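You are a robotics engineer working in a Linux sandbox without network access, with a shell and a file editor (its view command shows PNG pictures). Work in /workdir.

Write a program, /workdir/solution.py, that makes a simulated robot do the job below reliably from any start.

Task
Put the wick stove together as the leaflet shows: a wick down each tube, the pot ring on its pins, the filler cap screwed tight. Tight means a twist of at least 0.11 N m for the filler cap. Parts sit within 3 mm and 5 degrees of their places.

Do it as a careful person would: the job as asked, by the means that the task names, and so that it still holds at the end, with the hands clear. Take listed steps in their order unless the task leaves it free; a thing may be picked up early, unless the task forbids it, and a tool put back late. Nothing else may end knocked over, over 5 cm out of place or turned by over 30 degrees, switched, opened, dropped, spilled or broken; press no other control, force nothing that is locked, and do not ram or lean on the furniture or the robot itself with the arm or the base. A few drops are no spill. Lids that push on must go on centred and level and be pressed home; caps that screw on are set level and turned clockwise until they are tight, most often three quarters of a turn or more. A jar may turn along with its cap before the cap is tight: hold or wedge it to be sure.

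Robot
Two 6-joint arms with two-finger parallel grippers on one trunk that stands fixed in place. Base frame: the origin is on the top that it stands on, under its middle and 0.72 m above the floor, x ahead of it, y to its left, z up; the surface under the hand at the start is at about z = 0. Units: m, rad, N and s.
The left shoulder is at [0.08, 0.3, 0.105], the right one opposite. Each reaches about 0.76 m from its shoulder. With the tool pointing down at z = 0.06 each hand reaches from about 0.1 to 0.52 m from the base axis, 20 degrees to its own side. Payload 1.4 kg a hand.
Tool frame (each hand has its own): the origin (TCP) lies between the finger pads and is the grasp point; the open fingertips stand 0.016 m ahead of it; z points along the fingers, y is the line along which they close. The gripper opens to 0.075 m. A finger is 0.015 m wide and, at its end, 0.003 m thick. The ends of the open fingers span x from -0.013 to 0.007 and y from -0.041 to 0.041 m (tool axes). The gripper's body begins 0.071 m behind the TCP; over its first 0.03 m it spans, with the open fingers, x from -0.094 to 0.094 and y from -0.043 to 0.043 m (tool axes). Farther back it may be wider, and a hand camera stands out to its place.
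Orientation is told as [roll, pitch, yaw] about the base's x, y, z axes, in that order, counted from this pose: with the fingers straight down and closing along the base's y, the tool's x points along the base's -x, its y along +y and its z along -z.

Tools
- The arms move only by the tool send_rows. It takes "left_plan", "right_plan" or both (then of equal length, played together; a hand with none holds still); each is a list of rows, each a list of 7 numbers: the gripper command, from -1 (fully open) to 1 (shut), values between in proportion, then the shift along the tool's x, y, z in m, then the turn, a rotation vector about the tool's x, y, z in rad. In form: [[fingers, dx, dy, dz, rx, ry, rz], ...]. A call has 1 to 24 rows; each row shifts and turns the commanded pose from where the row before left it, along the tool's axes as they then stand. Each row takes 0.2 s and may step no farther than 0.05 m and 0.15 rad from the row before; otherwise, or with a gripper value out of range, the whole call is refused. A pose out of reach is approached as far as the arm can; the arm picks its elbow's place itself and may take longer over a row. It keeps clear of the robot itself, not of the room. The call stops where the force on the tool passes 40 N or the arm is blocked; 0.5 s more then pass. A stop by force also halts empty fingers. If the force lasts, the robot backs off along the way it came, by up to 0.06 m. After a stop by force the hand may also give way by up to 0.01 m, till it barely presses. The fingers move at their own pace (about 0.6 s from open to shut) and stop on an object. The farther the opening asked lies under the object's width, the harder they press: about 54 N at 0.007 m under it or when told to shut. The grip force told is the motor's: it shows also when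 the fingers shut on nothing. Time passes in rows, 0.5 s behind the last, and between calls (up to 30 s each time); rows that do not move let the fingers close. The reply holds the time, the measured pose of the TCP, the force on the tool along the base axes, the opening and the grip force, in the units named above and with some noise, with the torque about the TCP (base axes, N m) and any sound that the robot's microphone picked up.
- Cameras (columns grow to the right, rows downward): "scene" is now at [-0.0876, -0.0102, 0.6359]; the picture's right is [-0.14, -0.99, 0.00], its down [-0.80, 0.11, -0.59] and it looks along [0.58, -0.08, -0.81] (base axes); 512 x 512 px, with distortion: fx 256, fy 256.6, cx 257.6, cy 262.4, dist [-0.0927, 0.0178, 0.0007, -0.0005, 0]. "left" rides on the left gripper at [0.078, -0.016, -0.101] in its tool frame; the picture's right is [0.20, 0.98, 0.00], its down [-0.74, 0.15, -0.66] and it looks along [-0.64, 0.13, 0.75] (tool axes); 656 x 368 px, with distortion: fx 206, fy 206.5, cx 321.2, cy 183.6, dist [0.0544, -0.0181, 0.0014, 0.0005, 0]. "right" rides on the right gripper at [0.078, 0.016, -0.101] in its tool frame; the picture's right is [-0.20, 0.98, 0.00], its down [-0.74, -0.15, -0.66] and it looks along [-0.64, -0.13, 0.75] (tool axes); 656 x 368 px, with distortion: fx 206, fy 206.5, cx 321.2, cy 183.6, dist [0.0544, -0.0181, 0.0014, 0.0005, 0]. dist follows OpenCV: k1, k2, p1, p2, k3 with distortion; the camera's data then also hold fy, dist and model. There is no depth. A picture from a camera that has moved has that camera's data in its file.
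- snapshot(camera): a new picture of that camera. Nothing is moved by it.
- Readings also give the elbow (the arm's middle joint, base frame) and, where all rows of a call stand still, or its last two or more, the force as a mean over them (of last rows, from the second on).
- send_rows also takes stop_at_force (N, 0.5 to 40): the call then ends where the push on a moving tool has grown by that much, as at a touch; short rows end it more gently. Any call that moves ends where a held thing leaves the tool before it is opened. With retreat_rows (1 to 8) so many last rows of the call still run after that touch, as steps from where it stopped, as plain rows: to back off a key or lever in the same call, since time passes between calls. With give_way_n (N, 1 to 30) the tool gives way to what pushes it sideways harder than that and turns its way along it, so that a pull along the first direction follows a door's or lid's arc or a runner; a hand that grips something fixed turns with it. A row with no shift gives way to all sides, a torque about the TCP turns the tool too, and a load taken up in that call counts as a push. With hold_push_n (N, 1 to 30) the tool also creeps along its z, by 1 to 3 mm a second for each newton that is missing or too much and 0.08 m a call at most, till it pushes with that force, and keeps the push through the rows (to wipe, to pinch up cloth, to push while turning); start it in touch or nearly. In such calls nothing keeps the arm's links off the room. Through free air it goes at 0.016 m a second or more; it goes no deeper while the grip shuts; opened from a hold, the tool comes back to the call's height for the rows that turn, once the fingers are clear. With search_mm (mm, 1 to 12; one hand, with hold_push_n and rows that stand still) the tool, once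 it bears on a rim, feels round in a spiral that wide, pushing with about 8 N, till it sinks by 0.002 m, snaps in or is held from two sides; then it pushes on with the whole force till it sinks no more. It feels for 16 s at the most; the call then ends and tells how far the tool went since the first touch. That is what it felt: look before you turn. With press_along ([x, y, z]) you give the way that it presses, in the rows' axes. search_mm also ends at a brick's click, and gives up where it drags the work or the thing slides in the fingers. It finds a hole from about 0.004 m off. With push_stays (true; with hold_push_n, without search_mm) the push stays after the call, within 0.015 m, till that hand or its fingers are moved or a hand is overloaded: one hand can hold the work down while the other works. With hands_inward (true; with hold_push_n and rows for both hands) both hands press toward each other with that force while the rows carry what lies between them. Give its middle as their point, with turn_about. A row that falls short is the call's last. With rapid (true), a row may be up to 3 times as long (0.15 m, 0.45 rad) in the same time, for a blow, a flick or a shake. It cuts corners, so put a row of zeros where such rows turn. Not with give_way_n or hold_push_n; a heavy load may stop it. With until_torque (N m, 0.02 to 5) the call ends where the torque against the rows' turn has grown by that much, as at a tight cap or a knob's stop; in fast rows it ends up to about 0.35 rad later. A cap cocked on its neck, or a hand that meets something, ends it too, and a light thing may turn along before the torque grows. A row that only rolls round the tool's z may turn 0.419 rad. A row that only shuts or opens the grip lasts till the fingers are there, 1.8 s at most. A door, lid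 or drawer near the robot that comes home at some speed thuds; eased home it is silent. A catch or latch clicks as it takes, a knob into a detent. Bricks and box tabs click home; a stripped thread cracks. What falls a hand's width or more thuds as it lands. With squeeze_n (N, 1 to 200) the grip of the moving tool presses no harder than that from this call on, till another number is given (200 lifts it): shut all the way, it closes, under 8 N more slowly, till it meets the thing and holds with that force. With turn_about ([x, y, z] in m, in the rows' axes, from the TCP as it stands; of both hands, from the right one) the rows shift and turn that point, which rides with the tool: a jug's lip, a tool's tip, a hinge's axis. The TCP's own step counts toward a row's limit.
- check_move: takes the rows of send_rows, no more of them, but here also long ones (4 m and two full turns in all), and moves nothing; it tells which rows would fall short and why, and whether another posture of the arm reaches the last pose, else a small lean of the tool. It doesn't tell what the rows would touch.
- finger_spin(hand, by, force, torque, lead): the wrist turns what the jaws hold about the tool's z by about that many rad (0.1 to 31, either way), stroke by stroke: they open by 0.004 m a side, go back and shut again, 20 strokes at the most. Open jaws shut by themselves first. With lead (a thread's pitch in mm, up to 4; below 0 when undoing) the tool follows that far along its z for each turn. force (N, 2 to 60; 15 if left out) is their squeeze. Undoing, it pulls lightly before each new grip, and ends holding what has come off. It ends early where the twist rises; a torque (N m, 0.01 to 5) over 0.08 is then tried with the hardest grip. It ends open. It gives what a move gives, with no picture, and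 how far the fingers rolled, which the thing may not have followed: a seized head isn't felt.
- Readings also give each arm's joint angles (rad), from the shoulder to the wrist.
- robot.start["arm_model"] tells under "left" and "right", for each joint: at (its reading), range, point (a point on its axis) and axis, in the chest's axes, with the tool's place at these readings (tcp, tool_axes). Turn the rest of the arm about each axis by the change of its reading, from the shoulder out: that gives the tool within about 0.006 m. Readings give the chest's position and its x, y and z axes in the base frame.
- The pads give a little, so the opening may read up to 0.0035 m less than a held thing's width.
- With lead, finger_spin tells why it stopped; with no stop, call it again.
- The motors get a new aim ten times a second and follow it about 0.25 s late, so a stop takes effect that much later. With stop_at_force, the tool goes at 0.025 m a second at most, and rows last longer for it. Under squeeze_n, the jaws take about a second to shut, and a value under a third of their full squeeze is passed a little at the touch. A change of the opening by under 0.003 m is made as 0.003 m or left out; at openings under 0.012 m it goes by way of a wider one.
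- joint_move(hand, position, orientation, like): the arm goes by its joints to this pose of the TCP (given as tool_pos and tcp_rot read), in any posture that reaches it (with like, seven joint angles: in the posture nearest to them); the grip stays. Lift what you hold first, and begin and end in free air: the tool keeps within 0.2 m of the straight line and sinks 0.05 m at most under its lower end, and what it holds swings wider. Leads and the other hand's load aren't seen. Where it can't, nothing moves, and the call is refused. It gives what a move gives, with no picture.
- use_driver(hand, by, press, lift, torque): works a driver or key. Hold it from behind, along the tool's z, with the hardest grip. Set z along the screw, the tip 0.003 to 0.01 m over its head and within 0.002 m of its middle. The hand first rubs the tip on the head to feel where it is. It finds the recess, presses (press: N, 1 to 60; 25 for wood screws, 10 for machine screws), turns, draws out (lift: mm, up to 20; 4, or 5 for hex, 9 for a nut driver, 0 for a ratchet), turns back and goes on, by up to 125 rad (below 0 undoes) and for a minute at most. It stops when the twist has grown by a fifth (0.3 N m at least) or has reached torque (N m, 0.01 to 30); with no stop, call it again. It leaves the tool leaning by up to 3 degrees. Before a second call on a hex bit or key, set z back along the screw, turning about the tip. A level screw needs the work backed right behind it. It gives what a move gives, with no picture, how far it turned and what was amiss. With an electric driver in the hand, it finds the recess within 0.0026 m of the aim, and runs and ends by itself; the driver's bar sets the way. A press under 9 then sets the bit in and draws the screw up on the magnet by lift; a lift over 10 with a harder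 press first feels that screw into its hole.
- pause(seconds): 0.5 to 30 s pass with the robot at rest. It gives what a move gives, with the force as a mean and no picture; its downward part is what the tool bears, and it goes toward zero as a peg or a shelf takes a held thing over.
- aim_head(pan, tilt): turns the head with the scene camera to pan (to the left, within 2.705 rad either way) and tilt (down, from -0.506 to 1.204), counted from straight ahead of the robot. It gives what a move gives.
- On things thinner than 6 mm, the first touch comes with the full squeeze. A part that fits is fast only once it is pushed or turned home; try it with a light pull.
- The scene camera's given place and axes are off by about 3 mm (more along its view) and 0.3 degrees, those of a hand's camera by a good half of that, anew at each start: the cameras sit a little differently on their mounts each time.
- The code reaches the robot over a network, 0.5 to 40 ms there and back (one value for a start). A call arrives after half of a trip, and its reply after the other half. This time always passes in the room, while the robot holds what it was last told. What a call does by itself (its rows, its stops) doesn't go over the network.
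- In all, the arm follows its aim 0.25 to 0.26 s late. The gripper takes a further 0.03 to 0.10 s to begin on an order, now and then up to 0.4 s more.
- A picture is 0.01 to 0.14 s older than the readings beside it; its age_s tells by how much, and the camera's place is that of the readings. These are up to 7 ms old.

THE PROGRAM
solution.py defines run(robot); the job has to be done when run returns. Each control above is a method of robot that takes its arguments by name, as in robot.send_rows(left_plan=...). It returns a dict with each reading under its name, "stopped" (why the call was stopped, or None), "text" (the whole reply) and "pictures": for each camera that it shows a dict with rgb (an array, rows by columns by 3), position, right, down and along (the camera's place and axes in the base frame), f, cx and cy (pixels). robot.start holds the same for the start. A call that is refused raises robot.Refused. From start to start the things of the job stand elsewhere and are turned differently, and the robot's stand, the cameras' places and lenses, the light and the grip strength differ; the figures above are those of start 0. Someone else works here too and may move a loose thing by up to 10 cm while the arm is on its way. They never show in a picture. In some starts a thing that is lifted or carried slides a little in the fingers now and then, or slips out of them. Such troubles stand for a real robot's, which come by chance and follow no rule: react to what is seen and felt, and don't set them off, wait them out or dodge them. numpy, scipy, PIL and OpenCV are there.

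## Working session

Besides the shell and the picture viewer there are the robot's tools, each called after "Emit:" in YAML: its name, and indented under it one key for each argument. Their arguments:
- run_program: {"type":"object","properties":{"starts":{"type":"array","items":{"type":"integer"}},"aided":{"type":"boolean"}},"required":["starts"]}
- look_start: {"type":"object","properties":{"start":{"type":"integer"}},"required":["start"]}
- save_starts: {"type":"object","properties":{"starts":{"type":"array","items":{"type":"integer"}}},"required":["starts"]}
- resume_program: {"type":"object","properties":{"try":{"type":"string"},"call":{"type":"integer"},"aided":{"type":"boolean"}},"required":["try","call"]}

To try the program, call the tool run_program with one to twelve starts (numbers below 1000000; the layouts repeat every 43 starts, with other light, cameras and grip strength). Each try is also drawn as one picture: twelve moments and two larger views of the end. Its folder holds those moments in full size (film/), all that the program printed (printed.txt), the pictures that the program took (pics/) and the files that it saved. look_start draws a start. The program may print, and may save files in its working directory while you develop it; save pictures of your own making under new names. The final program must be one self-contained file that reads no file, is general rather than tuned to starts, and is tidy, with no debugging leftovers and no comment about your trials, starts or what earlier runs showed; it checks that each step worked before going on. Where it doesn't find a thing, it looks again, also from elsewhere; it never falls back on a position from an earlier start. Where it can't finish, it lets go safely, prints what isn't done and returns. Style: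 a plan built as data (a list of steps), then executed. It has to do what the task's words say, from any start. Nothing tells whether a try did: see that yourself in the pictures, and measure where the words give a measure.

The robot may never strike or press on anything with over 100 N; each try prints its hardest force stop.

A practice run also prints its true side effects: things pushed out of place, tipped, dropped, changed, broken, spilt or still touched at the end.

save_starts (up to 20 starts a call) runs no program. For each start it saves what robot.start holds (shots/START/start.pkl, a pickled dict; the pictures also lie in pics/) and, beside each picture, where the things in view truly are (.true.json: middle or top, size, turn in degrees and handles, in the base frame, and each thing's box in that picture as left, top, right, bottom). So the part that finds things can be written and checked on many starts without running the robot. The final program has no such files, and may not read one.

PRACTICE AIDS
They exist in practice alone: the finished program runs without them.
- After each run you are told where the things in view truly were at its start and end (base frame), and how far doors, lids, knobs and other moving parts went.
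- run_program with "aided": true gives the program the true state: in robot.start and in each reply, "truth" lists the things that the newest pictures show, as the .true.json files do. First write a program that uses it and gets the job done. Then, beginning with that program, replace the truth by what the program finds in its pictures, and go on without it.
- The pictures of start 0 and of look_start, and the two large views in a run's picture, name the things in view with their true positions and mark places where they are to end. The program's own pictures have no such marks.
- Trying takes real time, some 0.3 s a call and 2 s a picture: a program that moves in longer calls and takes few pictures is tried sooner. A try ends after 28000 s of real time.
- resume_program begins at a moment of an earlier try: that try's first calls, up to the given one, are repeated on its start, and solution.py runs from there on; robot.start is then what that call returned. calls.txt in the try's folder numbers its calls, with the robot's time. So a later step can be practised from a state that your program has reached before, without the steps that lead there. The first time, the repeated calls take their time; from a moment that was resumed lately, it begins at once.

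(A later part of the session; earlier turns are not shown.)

```bash
cd /workdir; cat src/l_plan.py src/m_run.py; cat dev/hooks.py; cat dev/t.sh
```

```text
# ======================================================================================
# The plan, in the leaflet's order.
# ======================================================================================

# The seat is where the part's origin belongs in the stove's frame. Then come three heights over it:
# where the way straight down begins, where the part meets the stove, and where it is let go or,
# if it takes a twist (N m), where its thread begins.
Step = namedtuple("Step", "name seat rise entry release twist", defaults=(0.0, 0.0))
PLAN = [Step("wick", place + 0.05 * UP, 0.068, 0.041, 0.008) for place in TUBE_PLACES] + [
    Step("inner sleeve", PLATE_TOP * UP, 0.032, 0.0075),
    Step("flame spreader", (PLATE_TOP + 0.0695) * UP, 0.03, 0.0055),
    Step("wind shield", PLATE_TOP * UP, 0.115, 0.006),
    Step("outer sleeve", PLATE_TOP * UP, 0.11, 0.006),
    Step("pot ring", PIN_SHOULDER * UP, 0.04, 0.0125),
    Step("filler cap", NECK_PLACE + 0.058 * UP, 0.036, 0.0095, 0.006, twist=0.11),
]
# ======================================================================================
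# Carrying out the plan.
# ======================================================================================

ATTEMPTS, PLACE_TOLERANCE, TILT_TOLERANCE, SCREWED_DOWN = 7, 0.003, 5 * DEG, 0.002


def is_seated(bench, part, step, highest=PLACE_TOLERANCE):
    side, up, tilt = off_seat(bench, part, step)
    return side < PLACE_TOLERANCE + 0.001 and -PLACE_TOLERANCE < up < highest and tilt < TILT_TOLERANCE


def locate(bench, part, step):
    find(bench, [part], seats=[seat_of(bench, step)] + ([hole_of(bench, part)] if part.shape is WICK else []))
    if not part.known:
        raise Setback(f"the {part.name} isn't to be found")


def fetch(bench, part, step):
    """Takes a part in a hold that suits its seat; if there is none, it is first laid down another way."""
    moves = seatings(bench, part, step)
    for _ in range(3):
        move = best_move(bench, part, part.frame(), moves)
        if move.cost < 8:
            break
        detour = best_detour(bench, part, takings_of(bench, part), moves)
        if detour.cost >= move.cost:
            break
        park(bench, detour.arm.partner)
        take(bench, part, detour)
        lay_down(bench, detour.arm, detour.setting)
        locate(bench, part, step)
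    else:
        move = best_move(bench, part, part.frame(), moves)
    if move.arm is None:
        raise Setback(f"no hand can take the {part.name}")
    post_watch(bench, part, step, move)
    take(bench, part, move)
    return move


def go_on_holding(bench, part, step):
    """The move for a part that is still in the hand after a setback; if its hold no longer suits, it is put down."""
    arm = part.parent
    if part.shape is CAP:
        looks = [Look(bench, hand.camera, bench.look(hand.camera), [part]) for hand in bench.arms]
        part.put(arm, right_way_round(bench, part, part.frame(), looks), doubt(1, 1))
    part.loosen(2 * SLID_IN_HAND)
    bench.sees(arm.camera, part)
    arm.hold = hold_now(arm)
    setting = setting_stance(Room(bench, arm, [part], NO_BALLS), bench, part, step, arm.hold)
    if setting.tool is None:
        put_aside(bench, arm, seatings(bench, part, step))
        raise Setback(f"the {part.name} has slid in the fingers")
    move = Move(setting.cost, arm, arm.hold, None, setting.tool)
    post_watch(bench, part, step, move)
    return move


def confirm(bench, part, step):
    """Looks whether a part that was let go sits in its place, and if in doubt looks from elsewhere."""
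    bench.stove.loosen(doubt(0.7, 0, 0, 0.4))
    part.put(bench.stove, seat_of(bench, step), doubt(1, 1.5, 2, 0.5))
    highest = SCREWED_DOWN if step.twist else PLACE_TOLERANCE
    if not (any([bench.sees(arm.camera, part) for arm in bench.arms]) and is_seated(bench, part, step, highest)):
        locate(bench, part, step)
        if not is_seated(bench, part, step, highest):
            raise Setback(f"the {part.name} doesn't sit in its place")


def fit_part(bench, part, step, at_once):
    """One attempt at a step, from whatever state the part is in."""
    if not part.held() and not at_once:
        locate(bench, part, step)
    if part.held() or not is_seated(bench, part, step, PLACE_TOLERANCE + step.release * bool(step.twist)):
        move = go_on_holding(bench, part, step) if part.held() else fetch(bench, part, step)
        set_down(bench, part, step, move)
        if step.twist:
            park(bench, move.arm.partner)
            start_thread(bench, move.arm, part, step)
        let_go(bench, move.arm)
    if step.twist:
        screw_tight(bench, part, step)
    confirm(bench, part, step)


def recover(bench):
    """Opens a hand that holds nothing, and finds the stove again if it has been moved."""
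    for arm in bench.arms:
        if arm.fingers == SHUT and not (arm.load and arm.grips()):
            release(bench, arm)
    if bench.stove.known and bench.sight(bench.shoot(bench.head), bench.head, bench.stove, PUSHED) is False:
        find_stove(bench)


def persist(bench, attempt):
    """Makes attempts, told whether they are the first, till one succeeds."""
    for arm in bench.arms:
        arm.mishaps.clear()
    for count in range(ATTEMPTS):
        try:
            if count:
                recover(bench)
            attempt(count == 0)
            return True
        except Setback as setback:
            print(f"setback: {setback}")
            for arm in bench.arms:
                arm.mishaps.append(arm.joints)
    return False


def carry_out(bench, step, loose):
    part = next(part for part in loose if part.name == step.name)
    loose.remove(part)
    if not persist(bench, lambda first: fit_part(bench, part, step, at_once=first and step.name == "wick")):
        return False
    part.ride(bench.stove)
    return True


def clear_hands(bench):
    for arm in sorted(bench.arms, key=lambda arm: not arm.load):
        if arm.load:
            put_aside(bench, arm)
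    for arm in sorted(bench.arms, key=lambda arm: -arm.tool[2, 3]):
        park(bench, arm)


def run(robot):
    bench = Bench(robot)
    to_do, loose = list(PLAN), list(bench.parts)
    if persist(bench, lambda _: survey(bench)):
        while to_do and carry_out(bench, to_do[0], loose):
            to_do.pop(0)
    if bench.stove.known:
        persist(bench, lambda _: clear_hands(bench))
    print("not done: " + ", ".join(step.name for step in to_do) if to_do else "the stove is put together")


# ------------------------------------------------------------------ dev hooks
import pickle as _pk, time as _time, traceback as _tb
np.set_printoptions(precision=4, suppress=True, linewidth=220)
_LOG = []
_OUT = []
_print = print
def print(*a, loud=True):
    line = f"[{_P.n} t={_P.t:.0f}] " + " ".join(map(str, a))
    _OUT.append(line)
    if loud: _print(line)
def _note(*a): print(*a, loud=False)
def _mm(d): return f"{(np.asarray(d[:3])*1000).round(1)} {(np.asarray(d[3:])/DEG).round(1)}"
class _P:
    n = 0; t = 0; truth = None; last = None; bench = None
    def __init__(s, robot): s.robot = robot; s.start = robot.start; s.Refused = robot.Refused; _P.truth = robot.start.get("truth")
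    def __getattr__(s, name):
        def call(**k):
            _P.n += 1
            r = getattr(s.robot, name)(**k)
            _P.t = r.get("time", _P.t)
            if r.get("truth"): _P.truth = r["truth"]
            if name != "snapshot":
                _P.last = r
                hs = [h for h in SIDES if h + "_plan" in k or k.get("hand") == h]
                for h in hs:
                    _note(f"   {name} {h} rows={len(k.get(h+'_plan',()))} p={np.array(r[h+'_tool_pos'])} F={r[h+'_force']} T={r[h+'_wrist_torque']} w={r[h+'_gripper_width']} g={r[h+'_gripper_force']}",
                          {a: b for a, b in k.items() if 'plan' not in a} or "", r["stopped"] or "", [l for l in r["text"].split("\n") if not l.startswith(("time", "left_", "right_", "chest", "head", "left joints", "right joints"))] or "")
            return r
        return call
_sight = Bench.sight
def _sight_logged(bench, picture, camera, thing, *a, **k):
    before = thing.frame(); cam0 = camera.frame(); _FITS.clear()
    res = _sight(bench, picture, camera, thing, *a, **k)
    rel = gap(inverse(cam0) @ before, inverse(camera.frame()) @ thing.frame())
    who = "scene" if camera is bench.head else camera.parent.side
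    _note(f"      see {who} {thing.name}: {res} " + " ".join(f"{m.score:.2f}/{m.extent:.0f}" for m in _FITS[:4] if m) + f" moved {length(rel[:3])*1000:.1f}mm {length(rel[3:])/DEG:.1f}deg")
    if _P.truth and res and thing.kind:
        m = thing.middle() + (thing.frame()[:3, :3] @ [0, 0.009, 0] if thing.name == "pot ring" else 0)
        os = [o for o in _P.truth if thing.name in o["name"]]; tank = [o for o in _P.truth if o["name"] == "stove tank"]
        if os:
            o = min(os, key=lambda o: length(m - o["centre"])); off = carry(bench.stove.frame(), [0, -0.021, 0.096]) - tank[0]["centre"] if tank else 0
            _OUT[-1] += f" | err {((m - o['centre'] - off) * 1000).round(1)} tilt {tilt_of(thing.frame())/DEG:.0f}/{o['tilt']} z {o['foot_top_z']}"
    _LOG.append(dict(n=_P.n, who=who, cam=camera.frame(), name=thing.name, frame=thing.frame(), before=camera.frame() @ inverse(cam0) @ before, res=res,
                     all=[(t.name, t.frame()) for t in bench.things()], balls=np.vstack([a.balls() for a in bench.arms]).astype(np.float32), truth=_P.truth))
    return res
Bench.sight = _sight_logged
_FITS = []
_fit = fit
def fit(*a, **k):
    m = _fit(*a, **k); _FITS.append(m); return m
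def _traced(name):
    f = globals()[name]
    def g(*a, **k):
        _note(f"> {name}", *[getattr(x, "name", getattr(x, "side", "")) for x in a]); t = _time.process_time()
        try: return f(*a, **k)
        finally: _note(f"< {name} cpu {_time.process_time()-t:.1f}s")
    globals()[name] = g
for _n in "take set_down let_go post_watch fit_part survey screw_tight start_thread find lay_down put_aside recover confirm park".split():
    if _n in globals(): _traced(_n)
_off = off_seat
def off_seat(bench, part, step):
    r = _off(bench, part, step); _note(f"      off_seat {part.name}: side {r[0]*1000:.1f} up {r[1]*1000:.1f} tilt {r[2]/DEG:.1f}"); return r
_init = Bench.__init__
def _init2(s, robot): _init(s, robot); _P.bench = s
Bench.__init__ = _init2
_run = run
def run(robot):
    try:
        _run(_P(robot))
    except BaseException:
        print(_tb.format_exc())
    finally:
        b = _P.bench
        for a in b.arms: _note(a.side, "errors", _mm(a.errors[:6]), (a.errors[6:12] / DEG).round(2), "cam", a.camera.pose[:3, 3])
        for t in b.things(): _note(t.name, _mm(gap(b.stove.frame(), t.frame())))
        print("finished; cpu", round(_time.process_time()))
        _pk.dump(_LOG, open("log.pkl", "wb")); open("trace.txt", "w").write("\n".join(_OUT))

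_bc = best_candidate
def best_candidate(bench, part, looks, *a):
    c = _bc(bench, part, looks, *a)
    if c.pose is not None: _note(f"      candidate {part.name}: ev {c.evidence:.0f} wit {c.witnesses} at {carry(c.pose, part.shape.middle).round(3)} tilt {tilt_of(c.pose)/DEG:.0f} looks {len(looks)}")
    return c
_take = take
def take(bench, part, move):
    _note(f"  move {part.name} {move.arm.side} cost {move.cost:.1f} lean {np.arctan2(move.hold.pose[0,2],-move.hold.pose[2,2])/DEG:.0f} grip {move.hold.grip.point} from {part.middle().round(3)} tilt {tilt_of(part.frame())/DEG:.0f}")
    return _take(bench, part, move)
#!/bin/bash
awk -v a=$2 -v b=$3 '{n=substr($1,2)+0; if(n>=a && n<=b) print}' /workdir/runs/$1/trace.txt | grep -vE "${4:-board|see .* stove|^\S+ \S+ <}" | sed -E 's/ +/ /g; s/send_rows //; s/ t=[0-9]+//' | cut -c1-${W:-170}
```

```bash
cd /workdir; W=210 dev/t.sh 025_start49 440 560
```

```text
[440] right rows=3 p=[ 0.2788 -0.0411 0.2329] F=[-0.6, -1.1, -4.2] T=[-0.08, 0.16, -0.01] w=0.0058 g=53.2 
[441] right rows=3 p=[ 0.2788 -0.0405 0.2347] F=[0.3, -1.3, -5.6] T=[-0.06, 0.12, -0.01] w=0.0058 g=52.6 
[442] right rows=3 p=[ 0.2793 -0.0403 0.2347] F=[-0.6, -0.2, -3.7] T=[-0.12, 0.12, -0.02] w=0.0058 g=53.1 
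[443] right rows=3 p=[ 0.2801 -0.0404 0.2334] F=[1.0, 0.9, -2.3] T=[-0.1, 0.19, 0.0] w=0.0058 g=52.8 
[444] see right pot ring: True 0.66/273 0.66/273 moved 0.1mm 0.1deg | err [0.3 0. 0.6] tilt 0/0 z [0.211, 0.236]
[445] see left pot ring: True 0.73/225 moved 0.3mm 0.1deg | err [ 0.1 -0.1 0.6] tilt 0/0 z [0.211, 0.236]
[445] off_seat pot ring: side 0.4 up 16.6 tilt 0.3
[446] right rows=6 p=[ 0.2798 -0.0393 0.2179] F=[0.5, 2.0, -1.1] T=[-0.18, 0.29, 0.02] w=0.0058 g=53.0 
[446] off_seat pot ring: side 1.3 up 1.4 tilt 0.7
[447] right rows=3 p=[ 0.2803 -0.04 0.2179] F=[-0.9, -0.5, -1.6] T=[-0.13, 0.2, 0.0] w=0.0058 g=52.6 
[447] off_seat pot ring: side 0.9 up 1.3 tilt 0.6
[447] > let_go right
[448] right rows=2 p=[ 0.2829 -0.0371 0.2209] F=[0.2, 0.5, -0.6] T=[-0.03, 0.04, 0.02] w=0.0197 g=0.0 
[449] right rows=6 p=[ 0.2866 -0.0347 0.2701] F=[-0.4, -0.6, -1.0] T=[0.05, 0.02, 0.02] w=0.0197 g=0.1 
[449] > confirm pot ring pot ring
[450] see left pot ring: True 0.68/266 0.68/266 moved 0.7mm 0.1deg | err [ 7.6 14. 0.5] tilt 0/0 z [0.195, 0.219]
[451] see right pot ring: True 0.66/324 0.67/324 moved 0.6mm 0.1deg | err [ 7.5 14.4 0.5] tilt 0/0 z [0.195, 0.219]
[451] off_seat pot ring: side 0.6 up 0.4 tilt 0.1
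[451] > fit_part filler cap filler cap
[451] > find 
[451] candidate filler cap: ev 0 wit 0 at [ 0.177 -0.196 0.016] tilt 92 looks 0
[452] right rows=12 p=[ 0.1511 -0.1278 0.1692] F=[1.6, -0.9, 1.2] T=[-0.04, 0.03, 0.05] w=0.0197 g=0.0 
[453] candidate filler cap: ev 25 wit 1 at [ 0.177 -0.196 0.02 ] tilt 48 looks 1
[454] right rows=15 p=[ 0.1908 -0.1893 0.1619] F=[-0.5, -0.1, -0.2] T=[0.02, 0.03, -0.03] w=0.0197 g=0.0 
[455] candidate filler cap: ev 38 wit 2 at [ 0.177 -0.196 0.016] tilt 89 looks 2
[455] off_seat filler cap: side 141.2 up -57.1 tilt 89.5
[455] > post_watch filler cap filler cap 
[456] left rows=20 p=[ 0.4307 -0.1222 0.2346] F=[0.8, -0.2, -0.1] T=[0.05, 0.0, 0.03] w=0.0182 g=0.0 
[456] move filler cap right cost 4.9 lean 70 grip (0, 0, 0.011) from [ 0.177 -0.196 0.016] tilt 89
[456] > take filler cap 
[457] right rows=2 p=[ 0.1911 -0.1889 0.1622] F=[-0.1, 0.1, 1.0] T=[0.05, -0.01, -0.03] w=0.0458 g=0.0 
[458] right rows=14 p=[ 0.1641 -0.1825 0.0727] F=[0.2, 0.6, 0.0] T=[-0.03, 0.02, 0.0] w=0.0458 g=0.0 
[459] see right filler cap: True 0.73/54 0.75/53 moved 1.3mm 1.7deg | err [-1.1 1.6 0.6] tilt 88/89 z [-0.006, 0.036]
[460] right rows=4 p=[ 0.1641 -0.1875 0.0531] F=[-0.6, 0.3, 0.3] T=[-0.05, -0.03, -0.01] w=0.0458 g=0.1 
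[461] see right filler cap: True 0.73/61 0.74/60 moved 0.2mm 0.5deg | err [-1.1 1.6 0.5] tilt 87/89 z [-0.006, 0.036]
[462] right rows=5 p=[ 0.1642 -0.1901 0.0353] F=[-1.1, 0.4, 2.0] T=[-0.03, 0.01, -0.06] w=0.0458 g=0.1 ["right hand out of reach, approached as far as the arm can: row 3 (row 3: the arm would meet the robot's b
[462] setback: the right arm fell short
[462] > recover 
[463] > fit_part filler cap filler cap
[463] > find 
[463] candidate filler cap: ev 0 wit 0 at [ 0.176 -0.196 0.015] tilt 87 looks 0
[464] right rows=7 p=[ 0.1648 -0.1922 0.1217] F=[0.6, -0.8, -0.4] T=[0.03, -0.06, -0.01] w=0.0458 g=0.0 
[465] right rows=15 p=[ 0.2153 -0.218 0.166 ] F=[-1.2, 2.1, -1.7] T=[-0.04, 0.02, -0.09] w=0.0458 g=0.0 
[466] candidate filler cap: ev 23 wit 1 at [ 0.177 -0.195 0.015] tilt 88 looks 1
[467] right rows=15 p=[ 0.1164 -0.1728 0.1705] F=[-0.4, -0.5, -1.0] T=[0.04, -0.04, -0.01] w=0.0458 g=0.1 
[468] candidate filler cap: ev 40 wit 2 at [ 0.177 -0.196 0.016] tilt 88 looks 2
[468] off_seat filler cap: side 141.2 up -57.3 tilt 88.5
[468] > post_watch filler cap filler cap 
[468] move filler cap right cost 5.2 lean -50 grip (0, 0, 0.011) from [ 0.177 -0.196 0.016] tilt 88
[468] > take filler cap 
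[469] right rows=2 p=[ 0.1164 -0.1728 0.1706] F=[1.1, 0.0, -1.3] T=[0.01, 0.0, 0.0] w=0.0458 g=0.1 
[470] right rows=13 p=[ 0.1582 -0.1897 0.0739] F=[1.0, 0.7, -0.1] T=[-0.03, 0.03, 0.01] w=0.0458 g=0.1 
[471] see right filler cap: True 0.84/50 0.84/50 moved 0.7mm 0.4deg | err [0.1 2.2 1. ] tilt 88/89 z [-0.006, 0.036]
[472] right rows=4 p=[ 0.1637 -0.1888 0.0524] F=[-0.1, 0.3, -0.4] T=[0.0, 0.01, 0.02] w=0.0458 g=0.1 
[473] see right filler cap: True 0.84/52 0.86/51 moved 0.6mm 0.8deg | err [0.3 2.4 0.8] tilt 87/89 z [-0.006, 0.036]
[474] right rows=5 p=[ 0.1623 -0.1916 0.024 ] F=[-0.4, -0.8, -1.0] T=[-0.02, -0.04, -0.04] w=0.0458 g=0.0 
[475] right rows=3 p=[ 0.1624 -0.1914 0.0227] F=[0.3, -0.9, 0.4] T=[-0.05, -0.01, -0.04] w=0.0458 g=0.0 
[476] right rows=3 p=[ 0.1621 -0.1901 0.0235] F=[-0.7, -0.4, -0.3] T=[-0.02, -0.01, 0.01] w=0.0458 g=0.1 
[477] right rows=3 p=[ 0.162 -0.19 0.0236] F=[0.5, -1.0, -1.3] T=[-0.01, -0.02, 0.02] w=0.0458 g=0.0 
[478] right rows=4 p=[ 0.1623 -0.1889 0.0245] F=[-0.7, 1.4, 0.1] T=[0.01, -0.04, 0.04] w=0.03 g=26.4 {'squeeze_n': 30} 
[479] right rows=6 p=[ 0.1639 -0.1888 0.0712] F=[0.5, 0.2, -0.9] T=[0.01, 0.0, -0.01] w=0.03 g=26.6 
[480] see right filler cap: True 0.70/35 0.88/35 moved 3.2mm 9.9deg | err [ 2. 0.7 -0.7] tilt 77/89 z [0.041, 0.084]
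[480] > set_down filler cap filler cap 
[481] right rows=22 p=[ 0.3181 -0.1584 0.133 ] F=[0.1, 0.2, -0.5] T=[0.02, 0.01, 0.02] w=0.03 g=26.7 
[481] > post_watch filler cap filler cap 
[482] see right filler cap: True 0.62/36 0.65/38 moved 1.1mm 0.5deg | err [-1.6 1.6 -2.1] tilt 1/13 z [0.108, 0.134]
[483] see left filler cap: True 0.54/19 moved 1.8mm 0.1deg | err [-1.5 1.2 -0.7] tilt 1/13 z [0.108, 0.134]
[484] right rows=5 p=[ 0.3178 -0.1526 0.1132] F=[3.4, -1.2, 1.3] T=[-0.02, 0.03, 0.01] w=0.03 g=26.7 
[485] see right filler cap: True 0.75/38 0.73/38 moved 0.3mm 0.9deg | err [-0.9 2.3 -0.5] tilt 1/12 z [0.088, 0.114]
[486] see left filler cap: True 0.56/21 moved 0.5mm 0.5deg | err [-0.8 1.9 -0.2] tilt 1/12 z [0.088, 0.113]
[487] right rows=3 p=[ 0.3201 -0.1537 0.1072] F=[2.2, 0.4, 1.5] T=[0.03, 0.0, -0.07] w=0.03 g=25.4 
[488] see right filler cap: True 0.73/39 0.65/40 moved 0.2mm 0.4deg | err [-0.9 0.9 -0.1] tilt 1/12 z [0.082, 0.107]
[489] see left filler cap: True 0.59/22 moved 0.1mm 0.4deg | err [-0.9 0.8 -0.2] tilt 1/12 z [0.082, 0.107]
[489] off_seat filler cap: side 0.5 up 13.4 tilt 1.3
[490] right rows=4 p=[ 0.3185 -0.152 0.1018] F=[2.6, -0.4, 2.3] T=[-0.08, 0.05, -0.01] w=0.03 g=26.3 
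[490] off_seat filler cap: side 2.6 up 8.0 tilt 0.7
[491] right rows=3 p=[ 0.3183 -0.1527 0.1016] F=[0.6, 0.1, 1.7] T=[0.0, 0.03, -0.03] w=0.03 g=25.8 
[491] off_seat filler cap: side 2.0 up 7.9 tilt 0.7
[491] > park left
[492] left rows=24 p=[0.3591 0.2881 0.2129] F=[-3.6, -1.4, -3.9] T=[0.0, -0.08, 0.02] w=0.0182 g=0.1 
[493] left rows=3 p=[0.3493 0.2981 0.2135] F=[1.6, 0.5, 0.2] T=[-0.02, -0.03, -0.04] w=0.0182 g=0.1 
[493] > start_thread right filler cap filler cap
[494] right rows=3 p=[ 0.3186 -0.1525 0.1014] F=[1.4, -0.4, 3.3] T=[-0.08, 0.06, 0.02] w=0.03 g=26.4 
[495] right rows=8 p=[ 0.3159 -0.1528 0.102 ] F=[0.2, -0.5, -0.6] T=[0.08, -0.08, 0.09] w=0.03 g=25.7 {'until_torque': 0.154} 
[495] > let_go right
[496] right rows=2 p=[ 0.3162 -0.1542 0.0989] F=[0.2, -0.3, -0.2] T=[0.09, -0.01, 0.0] w=0.0461 g=0.0 
[497] right rows=6 p=[ 0.3142 -0.1543 0.1388] F=[0.1, -0.4, -0.7] T=[0.03, -0.01, -0.02] w=0.0461 g=0.1 
[497] > screw_tight filler cap filler cap
[497] > park left
[498] left rows=4 p=[0.3473 0.2999 0.2134] F=[0.6, 0.4, -0.2] T=[0.03, 0.01, -0.02] w=0.0182 g=0.3 
[498] off_seat filler cap: side 2.7 up 7.9 tilt 1.3
[499] see right filler cap: False 0.04/39 0.14/41 moved 0.0mm 0.0deg
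[499] setback: the cap isn't on its neck
[499] > recover 
[500] > fit_part filler cap filler cap
[500] > find 
[500] candidate filler cap: ev 0 wit 0 at [ 0.319 -0.15 0.087] tilt 0 looks 0
[501] right rows=3 p=[ 0.3145 -0.1546 0.1532] F=[-0.3, -0.6, -0.5] T=[0.05, -0.02, 0.02] w=0.0461 g=0.0 
[502] right rows=9 p=[ 0.3531 -0.2025 0.1842] F=[1.0, 0.1, 0.2] T=[0.0, 0.01, -0.01] w=0.0461 g=0.0 
[503] candidate filler cap: ev -6 wit 0 at [ 0.319 -0.15 0.081] tilt 0 looks 1
[504] candidate filler cap: ev -7 wit 0 at [ 0.319 -0.15 0.081] tilt 0 looks 2
[505] left rows=12 p=[0.2083 0.0568 0.1621] F=[0.7, -0.8, 2.1] T=[-0.02, 0.01, 0.01] w=0.0182 g=0.0 
[506] candidate filler cap: ev -8 wit 0 at [ 0.319 -0.15 0.081] tilt 0 looks 3
[507] left rows=22 p=[0.4785 0.073 0.178 ] F=[-2.9, 2.1, -1.6] T=[0.01, -0.01, -0.05] w=0.0182 g=0.0 
[508] candidate filler cap: ev -9 wit 0 at [ 0.319 -0.15 0.081] tilt 0 looks 4
[509] left rows=24 p=[0.1414 0.004 0.164 ] F=[0.1, 0.7, -1.4] T=[-0.07, -0.03, 0.0] w=0.0182 g=0.1 
[510] candidate filler cap: ev -12 wit 0 at [ 0.319 -0.15 0.081] tilt 0 looks 5
[511] right rows=10 p=[ 0.2528 -0.38 0.1759] F=[0.9, 0.1, 0.1] T=[-0.01, 0.01, -0.01] w=0.0461 g=0.0 
[512] candidate filler cap: ev -12 wit 0 at [ 0.319 -0.15 0.081] tilt 0 looks 6
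[513] left rows=24 p=[0.5585 0.1493 0.1792] F=[1.7, -0.1, 1.9] T=[-0.01, 0.13, 0.05] w=0.0182 g=0.0 
[514] left rows=4 p=[0.5846 0.2058 0.1534] F=[-1.0, 0.6, -0.3] T=[-0.04, 0.03, 0.01] w=0.0182 g=0.1 
[515] candidate filler cap: ev -11 wit 0 at [ 0.319 -0.15 0.081] tilt 0 looks 7
[516] right rows=17 p=[ 0.5184 -0.4223 0.1685] F=[-1.6, -0.1, -0.3] T=[-0.02, 0.03, -0.04] w=0.0461 g=0.0 
[517] candidate filler cap: ev -12 wit 0 at [ 0.319 -0.15 0.081] tilt 0 looks 8
[518] left rows=17 p=[0.2457 0.3406 0.1759] F=[0.7, 1.2, 0.1] T=[-0.01, -0.02, 0.02] w=0.0182 g=0.0 
[519] candidate filler cap: ev -11 wit 0 at [ 0.319 -0.15 0.081] tilt 0 looks 9
[520] left rows=15 p=[0.6107 0.4 0.1843] F=[-0.2, -1.1, -1.0] T=[-0.02, 0.03, 0.02] w=0.0182 g=0.0 
[521] candidate filler cap: ev -12 wit 0 at [ 0.319 -0.15 0.081] tilt 0 looks 10
[522] right rows=11 p=[ 0.3704 -0.4009 0.1744] F=[1.9, 0.5, -0.8] T=[0.04, 0.02, -0.01] w=0.0461 g=0.0 
[523] candidate filler cap: ev -11 wit 0 at [ 0.319 -0.15 0.081] tilt 0 looks 11
[524] right rows=10 p=[ 0.5264 -0.2572 0.1902] F=[-1.7, -0.5, -1.1] T=[0.02, 0.01, -0.05] w=0.0461 g=0.1 
[525] candidate filler cap: ev -11 wit 0 at [ 0.319 -0.15 0.081] tilt 0 looks 12
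[526] right rows=23 p=[0.174 0.0308 0.1781] F=[1.0, 0.7, -0.8] T=[0.07, -0.02, 0.01] w=0.0461 g=0.0 
[527] candidate filler cap: ev -11 wit 0 at [ 0.319 -0.15 0.081] tilt 0 looks 13
[528] right rows=24 p=[0.3282 0.0324 0.276 ] F=[-0.4, -0.1, 0.6] T=[-0.04, -0.03, -0.01] w=0.0461 g=0.0 
[529] right rows=6 p=[0.3755 0.0163 0.2866] F=[-4.2, -2.1, -4.5] T=[0.03, -0.06, 0.06] w=0.0461 g=0.1 
[530] candidate filler cap: ev -17 wit 0 at [ 0.319 -0.15 0.081] tilt 0 looks 14
[530] > park right 
[531] right rows=17 p=[ 0.3263 -0.4096 0.2223] F=[1.0, -0.2, 1.0] T=[0.03, -0.01, -0.01] w=0.0461 g=0.2 
[532] left rows=24 p=[ 0.3883 -0.221 0.2289] F=[-2.6, 4.2, -0.7] T=[-0.03, -0.01, -0.06] w=0.0182 g=0.1 
[533] left rows=4 p=[ 0.3429 -0.2534 0.1914] F=[3.2, -4.1, 1.1] T=[0.05, 0.02, -0.06] w=0.0182 g=0.1 
[534] candidate filler cap: ev -17 wit 0 at [ 0.319 -0.15 0.081] tilt 0 looks 15
[535] left rows=24 p=[0.392 0.3016 0.1874] F=[2.9, -2.5, 1.6] T=[0.05, 0.01, 0.09] w=0.0182 g=0.1 
[536] left rows=2 p=[0.388 0.3087 0.1819] F=[1.5, -0.4, 1.1] T=[-0.02, 0.02, 0.03] w=0.0182 g=0.0 
[537] candidate filler cap: ev -17 wit 0 at [ 0.319 -0.15 0.081] tilt 0 looks 16
[538] right rows=13 p=[ 0.1648 -0.3781 0.1615] F=[1.1, -0.1, 1.0] T=[0.0, 0.02, -0.04] w=0.0461 g=0.0 
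[539] candidate filler cap: ev -16 wit 0 at [ 0.319 -0.15 0.081] tilt 0 looks 17
[540] left rows=8 p=[0.2883 0.4171 0.1522] F=[0.7, 0.4, -0.3] T=[0.03, -0.03, -0.01] w=0.0182 g=0.1 
[541] candidate filler cap: ev -18 wit 0 at [ 0.319 -0.15 0.081] tilt 0 looks 18
[542] right rows=19 p=[ 0.5684 -0.1053 0.1901] F=[-0.9, -0.3, 0.6] T=[-0.03, 0.0, -0.04] w=0.0461 g=0.1 
[543] candidate filler cap: ev -17 wit 0 at [ 0.319 -0.15 0.081] tilt 0 looks 19
[544] right rows=16 p=[ 0.1924 -0.2462 0.1659] F=[0.1, 1.3, 1.0] T=[0.02, 0.0, -0.02] w=0.0461 g=0.1 
[545] candidate filler cap: ev -21 wit 0 at [ 0.318 -0.15 0.087] tilt 0 looks 20
[546] right rows=17 p=[ 0.559 -0.4477 0.1769] F=[-1.1, 0.5, -0.3] T=[0.02, 0.01, 0.01] w=0.0461 g=0.1 
[547] candidate filler cap: ev -18 wit 1 at [ 0.566 -0.42 0.013] tilt 98 looks 21
[548] right rows=10 p=[ 0.5208 -0.3732 0.1889] F=[0.7, -0.2, 0.7] T=[0.03, 0.01, -0.01] w=0.0461 g=0.0 
[549] setback: the filler cap isn't to be found
[549] > recover 
[550] > fit_part filler cap filler cap
[550] > find 
[550] candidate filler cap: ev 0 wit 0 at [ 0.319 -0.15 0.081] tilt 0 looks 0
[551] candidate filler cap: ev -2 wit 0 at [ 0.319 -0.15 0.081] tilt 0 looks 1
[552] right rows=14 p=[ 0.1948 -0.3684 0.1697] F=[-0.9, -0.7, -0.3] T=[-0.03, -0.02, 0.02] w=0.0461 g=0.0 
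[553] candidate filler cap: ev -2 wit 0 at [ 0.319 -0.15 0.081] tilt 0 looks 2
[554] right rows=8 p=[ 0.2514 -0.2469 0.1621] F=[0.7, -1.2, -0.2] T=[0.06, -0.05, 0.04] w=0.0461 g=0.0 
[555] candidate filler cap: ev 3 wit 0 at [ 0.595 -0.183 0.018] tilt 53 looks 3
[556] right rows=22 p=[ 0.0699 -0.1051 0.1879] F=[0.1, 0.3, 1.0] T=[-0.1, 0.05, -0.03] w=0.0461 g=0.0 
[557] candidate filler cap: ev 3 wit 0 at [ 0.595 -0.182 0.018] tilt 53 looks 4
[558] left rows=14 p=[0.2476 0.34 0.1688] F=[-0.2, -0.1, -1.2] T=[0.02, 0.0, 0.03] w=0.0182 g=0.0 
[559] candidate filler cap: ev -1 wit 0 at [ 0.595 -0.183 0.018] tilt 53 looks 5
[560] right rows=20 p=[ 0.4522 -0.1562 0.1946] F=[-0.9, 0.0, -0.8] T=[0.04, 0.04, 0.0] w=0.0461 g=0.1 
```

```bash
cd /workdir/dev; C=4 O=360 S=70 python3 ov.py 025_start49 "filler cap" 473 480 482 483 485 486 488 499; cat ov.py
```

```text
"""ov.py RUN name n1 n2 ... : overlays of logged sightings (cyan before, magenta after). name '*' = all sighted in that picture"""
from lib import *
import os
def shape_of(name): return {'stove':STOVE,'board':BOARD}.get(name) or KINDS[name].shape
def load_pic(run,n,who=None):
    calls=[l.split() for l in open(run+'/calls.txt')]; snaps=[int(c[0]) for c in calls if c[3]=='snapshot']
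    files=sorted([f for f in glob.glob(run+'/pics/*.json') if 'true' not in f and not os.path.basename(f).startswith('000')],key=lambda f:int(os.path.basename(f).split('_')[0]))
    f=files[snaps.index(n+OFFSET(run))-len(snaps)]
    j=json.load(open(f)); j['rgb']=np.array(Image.open(f[:-4]+'png').convert('RGB')); return j
def OFFSET(run): return int(os.environ.get('OFF',0))
def runs(r): return sorted(glob.glob(f'/workdir/runs/{r}*'),key=len)[0]
def hides_of(l):
    eye=l['cam'][:3,3]; b=l['balls']; b=b[np.linalg.norm(b[:,:3]-eye,axis=1)>b[:,3]+0.015]+[0,0,0,0.0015]
    S=Solids([(f,shape_of(n).solids) for n,f in l['all'] if not (n==l['name'] and np.abs(f-l['frame']).max()<1e-9)]+[(np.eye(4),ROBOT_STAND[1:])])
    return lambda P:(S.entry(eye,P)<1)|balls_hide(b,eye,P)
if __name__=='__main__':
    run=runs(sys.argv[1]); L=pickle.load(open(run+'/log.pkl','rb')); name=sys.argv[2]; ims=[]
    size=int(os.environ.get('S',110)); ns=list(map(int,sys.argv[3:])); out=int(os.environ.get('O',440)); raw=os.environ.get('RAW')
    for n in ns:
        ls=[l for l in L if l['n']==n and (name=='*' or name in l['name'])]
        if not ls: print('none at',n); continue
        shot=load_pic(run,n,ls[0]['who']); pic=Picture(shot); im=None
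        uvs=[[pic.trace(l['cam'],shape_of(l['name']),l[k],hides_of(l)).pixels for l in ls] for k in ('before','frame')]
        a,b=(np.vstack(u) for u in uvs)
        crop=around(b if len(b) else np.array([[328,184.]]),size,shot['rgb'].shape) if size<368 else None; sc=out/size if crop else 1.5
        if raw: ims.append(label(draw(shot['rgb'],[],sc,crop),n))
        im=draw(shot['rgb'],a,sc,crop,(0,255,255)); im=draw(shot['rgb'],b,sc,crop,im=im); ims.append(label(im,f"{n} {ls[0]['who']} {ls[-1]['res']}"))
    tile(ims,min(len(ims),int(os.environ.get('C',3))))
```

View /workdir/view/a.png

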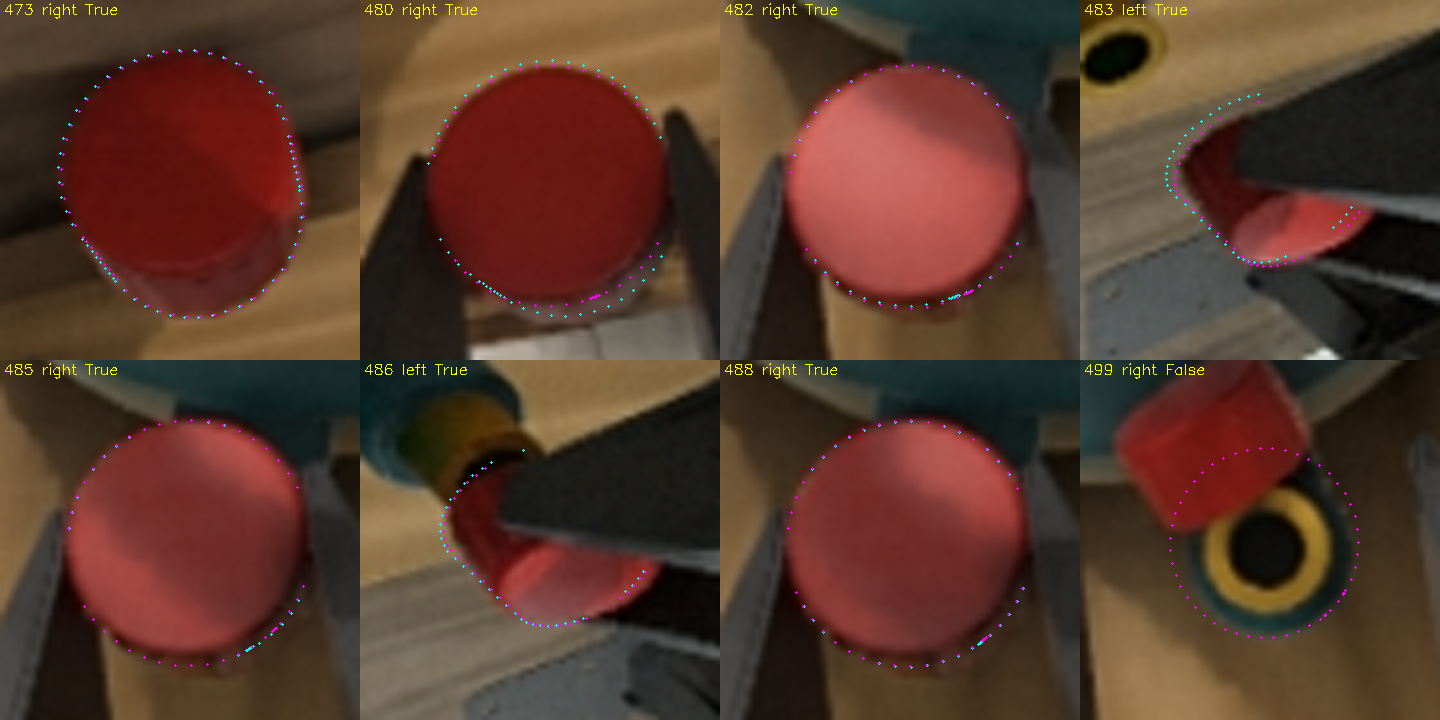

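```bash
cd /workdir; cat dev/skip.py; cat dev/build.sh; grep -l "left the tool" runs/*/trace.txt; for r in $(grep -l "left the tool" runs/*/trace.txt); do echo == $r; grep -n "left the tool" $r | grep -v setback | cut -c1-260; n=$(grep -n "left the tool" $r | head -1 | cut -d: -f1); head -$n $r | grep "  move " | tail -1; tail -n +$n $r | grep -E "candidate|  move " | head -5; done; ls runs | wc -l
```

```text
PLAN = PLAN[6:11]

#!/bin/bash
cd /workdir; python3 - "$@" <<'P'
import glob,sys
t="\n\n".join(open(f).read().strip("\n")+"\n" for f in sorted(glob.glob('src/*.py')))
for n in sys.argv[1:]: t+=open(f'dev/{n}.py').read()
open('solution.py','w').write(t); compile(t,'solution.py','exec'); print(len(t.split("\n")),'lines')
P
runs/023_start14/trace.txt
runs/025_start23/trace.txt
runs/025_start47/trace.txt
runs/025_start59/trace.txt
== runs/023_start14/trace.txt
620:[243 t=412]    send_rows right rows=24 p=[ 0.2086 -0.4069  0.1367] F=[-1.0, -0.2, -1.6] T=[-0.03, -0.03, 0.0] w=0.0 g=0.1  stopped in row 10 (right hand): the held thing left the tool; the commanded pose is now the measured one ['stopped in row 10 (right h
[233 t=395]   move flame spreader right cost 2.7 lean 30 grip (0, 0, 0.02) from [ 0.128 -0.428  0.021] tilt 26
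[245 t=413]       candidate flame spreader: ev 0 wit 0 at [ 0.215 -0.401  0.118] tilt 26 looks 0
[248 t=418]       candidate flame spreader: ev 27 wit 1 at [ 0.201 -0.411  0.028] tilt 172 looks 1
[250 t=422]       candidate flame spreader: ev 45 wit 2 at [ 0.198 -0.412  0.024] tilt 175 looks 2
[251 t=422]       candidate flame spreader: ev 0 wit 0 at [ 0.198 -0.412  0.024] tilt 175 looks 0
[253 t=428]       candidate flame spreader: ev 32 wit 1 at [ 0.195 -0.42   0.027] tilt 1 looks 1
== runs/025_start23/trace.txt
632:[255 t=431]    send_rows right rows=6 p=[ 0.2304 -0.2763  0.0856] F=[-1.3, -0.6, -2.4] T=[0.01, -0.05, -0.07] w=0.0004 g=0.1  stopped in row 5 (right hand): the held thing left the tool; the commanded pose is now the measured one ['stopped in row 5 (right 
[244 t=417]   move flame spreader right cost 2.3 lean 30 grip (0, 0, 0.02) from [ 0.234 -0.278  0.027] tilt 1
[257 t=432]       candidate flame spreader: ev 0 wit 0 at [ 0.233 -0.279  0.072] tilt 1 looks 0
[260 t=438]       candidate flame spreader: ev 33 wit 1 at [ 0.232 -0.279  0.026] tilt 1 looks 1
[262 t=445]       candidate flame spreader: ev 51 wit 2 at [ 0.231 -0.278  0.028] tilt 1 looks 2
[262 t=445]   move flame spreader right cost 2.2 lean 30 grip (0, 0, 0.02) from [ 0.231 -0.278  0.028] tilt 1
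[287 t=476]       candidate wind shield: ev 0 wit 0 at [0.497 0.347 0.043] tilt 0 looks 0
== runs/025_start47/trace.txt
804:[313 t=530]    send_rows left rows=21 p=[0.3425 0.3896 0.2212] F=[0.6, 0.2, -2.8] T=[0.01, 0.02, 0.04] w=0.0 g=44.7  stopped in row 6 (left hand): the held thing left the tool; the commanded pose is now the measured one ['stopped in row 6 (left hand): the 
[303 t=517]   move outer sleeve left cost 3.0 lean 40 grip (0, 0.0494, 0.0692) from [0.277 0.388 0.056] tilt 0
[315 t=531]       candidate outer sleeve: ev 0 wit 0 at [0.347 0.345 0.184] tilt 10 looks 0
[317 t=536]       candidate outer sleeve: ev -12 wit 0 at [0.319 0.082 0.146] tilt 0 looks 1
[318 t=536]       candidate outer sleeve: ev 52 wit 1 at [0.323 0.449 0.057] tilt 1 looks 2
[320 t=544]       candidate outer sleeve: ev 133 wit 2 at [0.323 0.45  0.057] tilt 0 looks 3
[320 t=544]   move outer sleeve left cost 3.1 lean 40 grip (0, 0.0494, 0.0692) from [0.323 0.45  0.057] tilt 0
== runs/025_start59/trace.txt
620:[249 t=423]    send_rows right rows=7 p=[ 0.1673 -0.4035  0.0859] F=[1.1, -0.1, 1.4] T=[0.01, 0.02, 0.0] w=0.0 g=7.5  stopped in row 5 (right hand): the held thing left the tool; the commanded pose is now the measured one ['stopped in row 5 (right hand): t
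837:[334 t=568]    send_rows left rows=24 p=[0.3454 0.0837 0.3183] F=[0.1, 0.4, 1.1] T=[0.0, 0.03, -0.03] w=0.0 g=40.3  stopped in row 18 (left hand): the held thing left the tool; the commanded pose is now the measured one ['heard: thud', 'stopped in row 18 (
[241 t=410]   move flame spreader right cost 3.8 lean 30 grip (0, 0, 0.02) from [ 0.177 -0.404  0.021] tilt 27
[251 t=424]       candidate flame spreader: ev 0 wit 0 at [ 0.172 -0.395  0.061] tilt 26 looks 0
[254 t=430]       candidate flame spreader: ev 28 wit 1 at [ 0.177 -0.401  0.012] tilt 155 looks 1
[256 t=438]       candidate flame spreader: ev 53 wit 2 at [ 0.174 -0.401  0.02 ] tilt 21 looks 2
[257 t=443]   move flame spreader right cost 5.4 lean 30 grip (0, 0, 0.02) from [ 0.174 -0.401  0.02 ] tilt 21
[283 t=476]       candidate wind shield: ev 0 wit 0 at [0.466 0.349 0.043] tilt 0 looks 0
53
```

```bash
cd /workdir; for r in runs/02[3-5]*; do echo $r $(grep -B12 "> start_thread" $r/trace.txt | grep "off_seat filler" | tail -1 | cut -d: -f2) "|" $(grep -A10 "> screw_tight" $r/trace.txt | grep "off_seat filler" | head -1| cut -d: -f2) "|" $(grep "  move filler" $r/trace.txt | tail -1 | cut -c1-70); done; cat dev/fake2.py; cat dev/fake.py
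```

```text
runs/023_start1 | | [489 t=992] move filler cap right cost 3.1 lean 50 grip (0, 0, 0.011
runs/023_start14 side 0.7 up 6.2 tilt 0.1 | side 1.3 up 5.3 tilt 0.7 | [390 t=650] move filler cap right cost 3.8 lean 40 grip (0, 0, 0.011
runs/023_start16 side 0.9 up 5.7 tilt 0.2 | side 1.0 up 5.4 tilt 0.7 | [422 t=758] move filler cap right cost 4.5 lean -20 grip (0, 0, 0.01
runs/023_start18 side 0.2 up 6.3 tilt 0.3 | side 1.6 up 6.2 tilt 1.5 | [456 t=709] move filler cap right cost 3.9 lean 50 grip (0, 0, 0.011
runs/023_start19 side 0.9 up 8.0 tilt 0.6 | side 4.0 up 2.4 tilt 0.7 | [419 t=755] move filler cap right cost 5.1 lean 40 grip (0, 0, 0.011
runs/023_start27 side 0.5 up 6.8 tilt 0.2 | side 1.7 up 6.6 tilt 0.3 | [432 t=750] move filler cap right cost 5.2 lean -20 grip (0, 0, 0.01
runs/023_start34 side 0.4 up 6.0 tilt 0.3 | | [449 t=761] move filler cap right cost 4.5 lean 40 grip (0, 0, 0.011
runs/023_start36 side 0.8 up 6.6 tilt 0.1 | | [456 t=755] move filler cap right cost 3.2 lean 40 grip (0, 0, 0.011
runs/023_start4 side 0.7 up 6.3 tilt 0.5 | side 1.3 up 6.1 tilt 1.6 | [409 t=674] move filler cap right cost 4.2 lean 50 grip (0, 0, 0.011
runs/023_start6 | |
runs/024_start3 | |
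runs/025_start23 side 0.7 up 6.9 tilt 0.3 | side 1.9 up 6.3 tilt 1.0 | [401 t=670] move filler cap right cost 4.9 lean 50 grip (0, 0, 0.011
runs/025_start44 | |
runs/025_start47 side 0.9 up 6.7 tilt 0.3 | side 2.8 up 6.3 tilt 1.2 | [386 t=654] move filler cap right cost 5.8 lean 50 grip (0, 0, 0.011
runs/025_start49 side 2.0 up 7.9 tilt 0.7 | side 2.7 up 7.9 tilt 1.3 | [569 t=1073] move filler cap right cost 4.5 lean 70 grip (0, 0, 0.01
runs/025_start59 | |
runs/025_start70 side 0.3 up 6.4 tilt 0.4 | side 2.2 up 5.5 tilt 1.3 | [430 t=747] move filler cap right cost 3.9 lean 50 grip (0, 0, 0.011
runs/025_start77 side 0.5 up 6.8 tilt 0.5 | side 1.8 up 6.5 tilt 0.7 | [424 t=757] move filler cap right cost 5.6 lean 40 grip (0, 0, 0.011
runs/025_start79 side 0.1 up 6.2 tilt 0.2 | side 1.7 up 6.3 tilt 0.8 | [397 t=645] move filler cap right cost 4.4 lean 40 grip (0, 0, 0.011
from fake import *
for spec in sys.argv[1:]:
    k,name=spec.split(':'); robot,bench=setup(int(k)); bench.searching=False; used=set()
    for step in PLAN:
        part=next(p for p in bench.parts if p.name==step.name and p not in used); used.add(part)
        if name in step.name:
            moves=seatings(bench,part,step)
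            for _ in range(3):
                m=best_move(bench,part,part.frame(),moves); t=time.time()
                rel=lambda m:round(np.arctan2(m.hold.pose[0,2],-m.hold.pose[2,2])/DEG)
                if m.cost<8:
                    print(k,name,'direct',round(m.cost,1),m.arm.side,rel(m),desc(m.arm,m.taking),'clr',(Room(bench,m.arm,[part],NO_BALLS).clearances(m.arm.joints_for(m.taking),m.hold.grip.opening)*1000).round()); break
                tk=takings_of(bench,part); d=best_detour(bench,part,tk,moves)
                if d.arm is None: print(k,name,'NO DETOUR',len(tk),part.frame()[:3,3]); break
                f=d.setting@inverse(d.hold.pose)
                print(k,name,'direct',round(m.cost,1),'detour',round(d.cost,1),len(tk),d.arm.side,rel(d),desc(d.arm,d.taking),'->',f[:3,3].round(2),'tilt',round(tilt_of(f)/DEG),desc(d.arm,d.setting)[:8],f'{time.time()-t:.0f}s')
                part.put(bench.board,f,doubt(1,1))
        part.put(bench.stove,seat_of(bench,step),doubt(1,1))
from lib import *
SHN={'waxed wick':'wick'}
def truth_frame(o,shape,lying_far=True):
    c=np.array(o['centre']); t=o['tilt']*DEG
    if o['name']=='pot ring': return pose_of(rot_z((o['yaw']+90)*DEG),c-[0,0.009,0.012])
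    out=np.array([np.sign(c[0]-0.33),0,0.]); ax=rot(np.cross(UP,out)*t)
    return pose_of(ax,c-ax@shape.middle)
class Fake:
    def __init__(s,k):
        s.start=pickle.load(open(f'shots/{k}/start.pkl','rb')); s.r=dict(s.start); s.n=0; s.rows=0
        s.truth=json.load(open(f'shots/{k}/pics/000_scene.true.json'))['things']
        for c in SIDES: s.truth+=[o for o in json.load(open(f'shots/{k}/pics/000_{c}.true.json'))['things'] if o['name'] not in [t['name'] for t in s.truth]]
        s.T={h:pose_of(Rotation.from_euler('xyz',s.start[h+'_tcp_rot']).as_matrix()@TOOL_DOWN,s.start[h+'_tool_pos']) for h in SIDES}
    def send_rows(s,left_plan=None,right_plan=None,**k):
        h='left' if left_plan else 'right'; s.n+=1
        for r in left_plan or right_plan:
            assert length(r[1:4])<=0.05 and length(r[4:])<=0.15,r
            s.T[h]=s.T[h]@pose_of(rot(r[4:]),r[1:4]); s.rows+=1
        T=s.T[h]; q=joints_for(h,T); s.r[h+'_tool_pos']=T[:3,3]; s.r[h+'_tcp_rot']=Rotation.from_matrix(T[:3,:3]@TOOL_DOWN).as_euler('xyz'); s.r[h+'_joint angles']=np.insert(q,2,0)
        s.r[h+'_gripper_width']=(1-r[0])/2*0.075 if r[0]<1 else s.width; s.r['stopped']=None; s.r['text']=''; return dict(s.r)
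def setup(k):
    robot=Fake(k); bench=Bench(robot); T={o['name']:o for o in robot.truth}
    c=np.array(T['stove tank']['centre'])+[0,0.021,0]; c[2]=0.015
    bench.stove.put(None,pose_of(None,c),doubt(1,0)); bench.board.put(None,pose_of(None,c-STOVE_ON_BOARD),doubt(1,0)); bench.stove.known=bench.board.known=True
    for i,p in enumerate(bench.parts):
        p.known=True
        if p.name=='wick': p.put(bench.board,bench.board.frame()@pose_of(None,WICK_HOLES[i]),doubt(1,0))
        elif p.name in T: p.put(None,truth_frame(T[p.name],p.shape),doubt(1,0))
        else: p.put(None,pose_of(None,[0.25,-0.3-0.06*(p.name=='filler cap'),0.015]),doubt(1,0))
    return robot,bench
def desc(arm,tool):
    z=tool[:3,2]; return f"lean {np.arccos(-z[2])/DEG:.0f} q {arm.joints_for(tool).round(2)}"
if __name__=='__main__':
  for k in map(int,sys.argv[1:]):
    robot,bench=setup(k); bench.searching=False; used=set()
    for step in PLAN:
        part=next(p for p in bench.parts if p.name==step.name and p not in used); used.add(part); t=time.time()
        moves=seatings(bench,part,step); m=best_move(bench,part,part.frame(),moves)
        if step.twist: print('   sweeps',[(x.arm.side[0],round(np.arctan2(x.hold.pose[0,2],-x.hold.pose[2,2])/DEG),round(x.cost,1)) for x in moves[:12]])
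        if m.arm:
            room=Room(bench,m.arm,[part],NO_BALLS); cl=lambda tool,hs:[round(room.clearance(m.arm.joints_for(above(tool,h)),m.hold.grip.opening)*1000) for h in hs]
            t1=time.time(); r0=robot.rows; arm=m.arm; note=''
            try:
                post_watch(bench,part,step,m); arm.hold=m.hold; arm.open(m.hold.grip.opening)
                rise=rise_over(part.shape,part.frame(),m.taking); travel(bench,arm,arm.joints_for(above(m.taking,rise))); arm.glide(m.taking); arm.load=part; part.ride(arm); arm.glide(above(arm.tool,rise))
                travel(bench,arm,arm.joints_for(above(m.setting,step.rise-step.release))); arm.glide(m.setting); let_go(bench,arm)
            except Setback as e: note=str(e); arm.load=None
            if note or len(sys.argv)<4: print(k,step.name,f'{m.cost:.2f}',m.arm.side,'| take',desc(m.arm,m.taking)[:8],'| set',desc(m.arm,m.setting)[:8],f'{t1-t:.1f}s route {time.time()-t1:.1f}s rows {robot.rows-r0}',note)
        else: print(k,step.name,'NONE',part.frame()[:3,3],part.frame()[:3,2],f'{time.time()-t:.1f}s')
        part.put(bench.stove,seat_of(bench,step),doubt(1,1))grep: runs/024_start3/trace.txt: No such file or directory
grep: runs/024_start3/trace.txt: No such file or directory
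grep: runs/024_start3/trace.txt: No such file or directory
```

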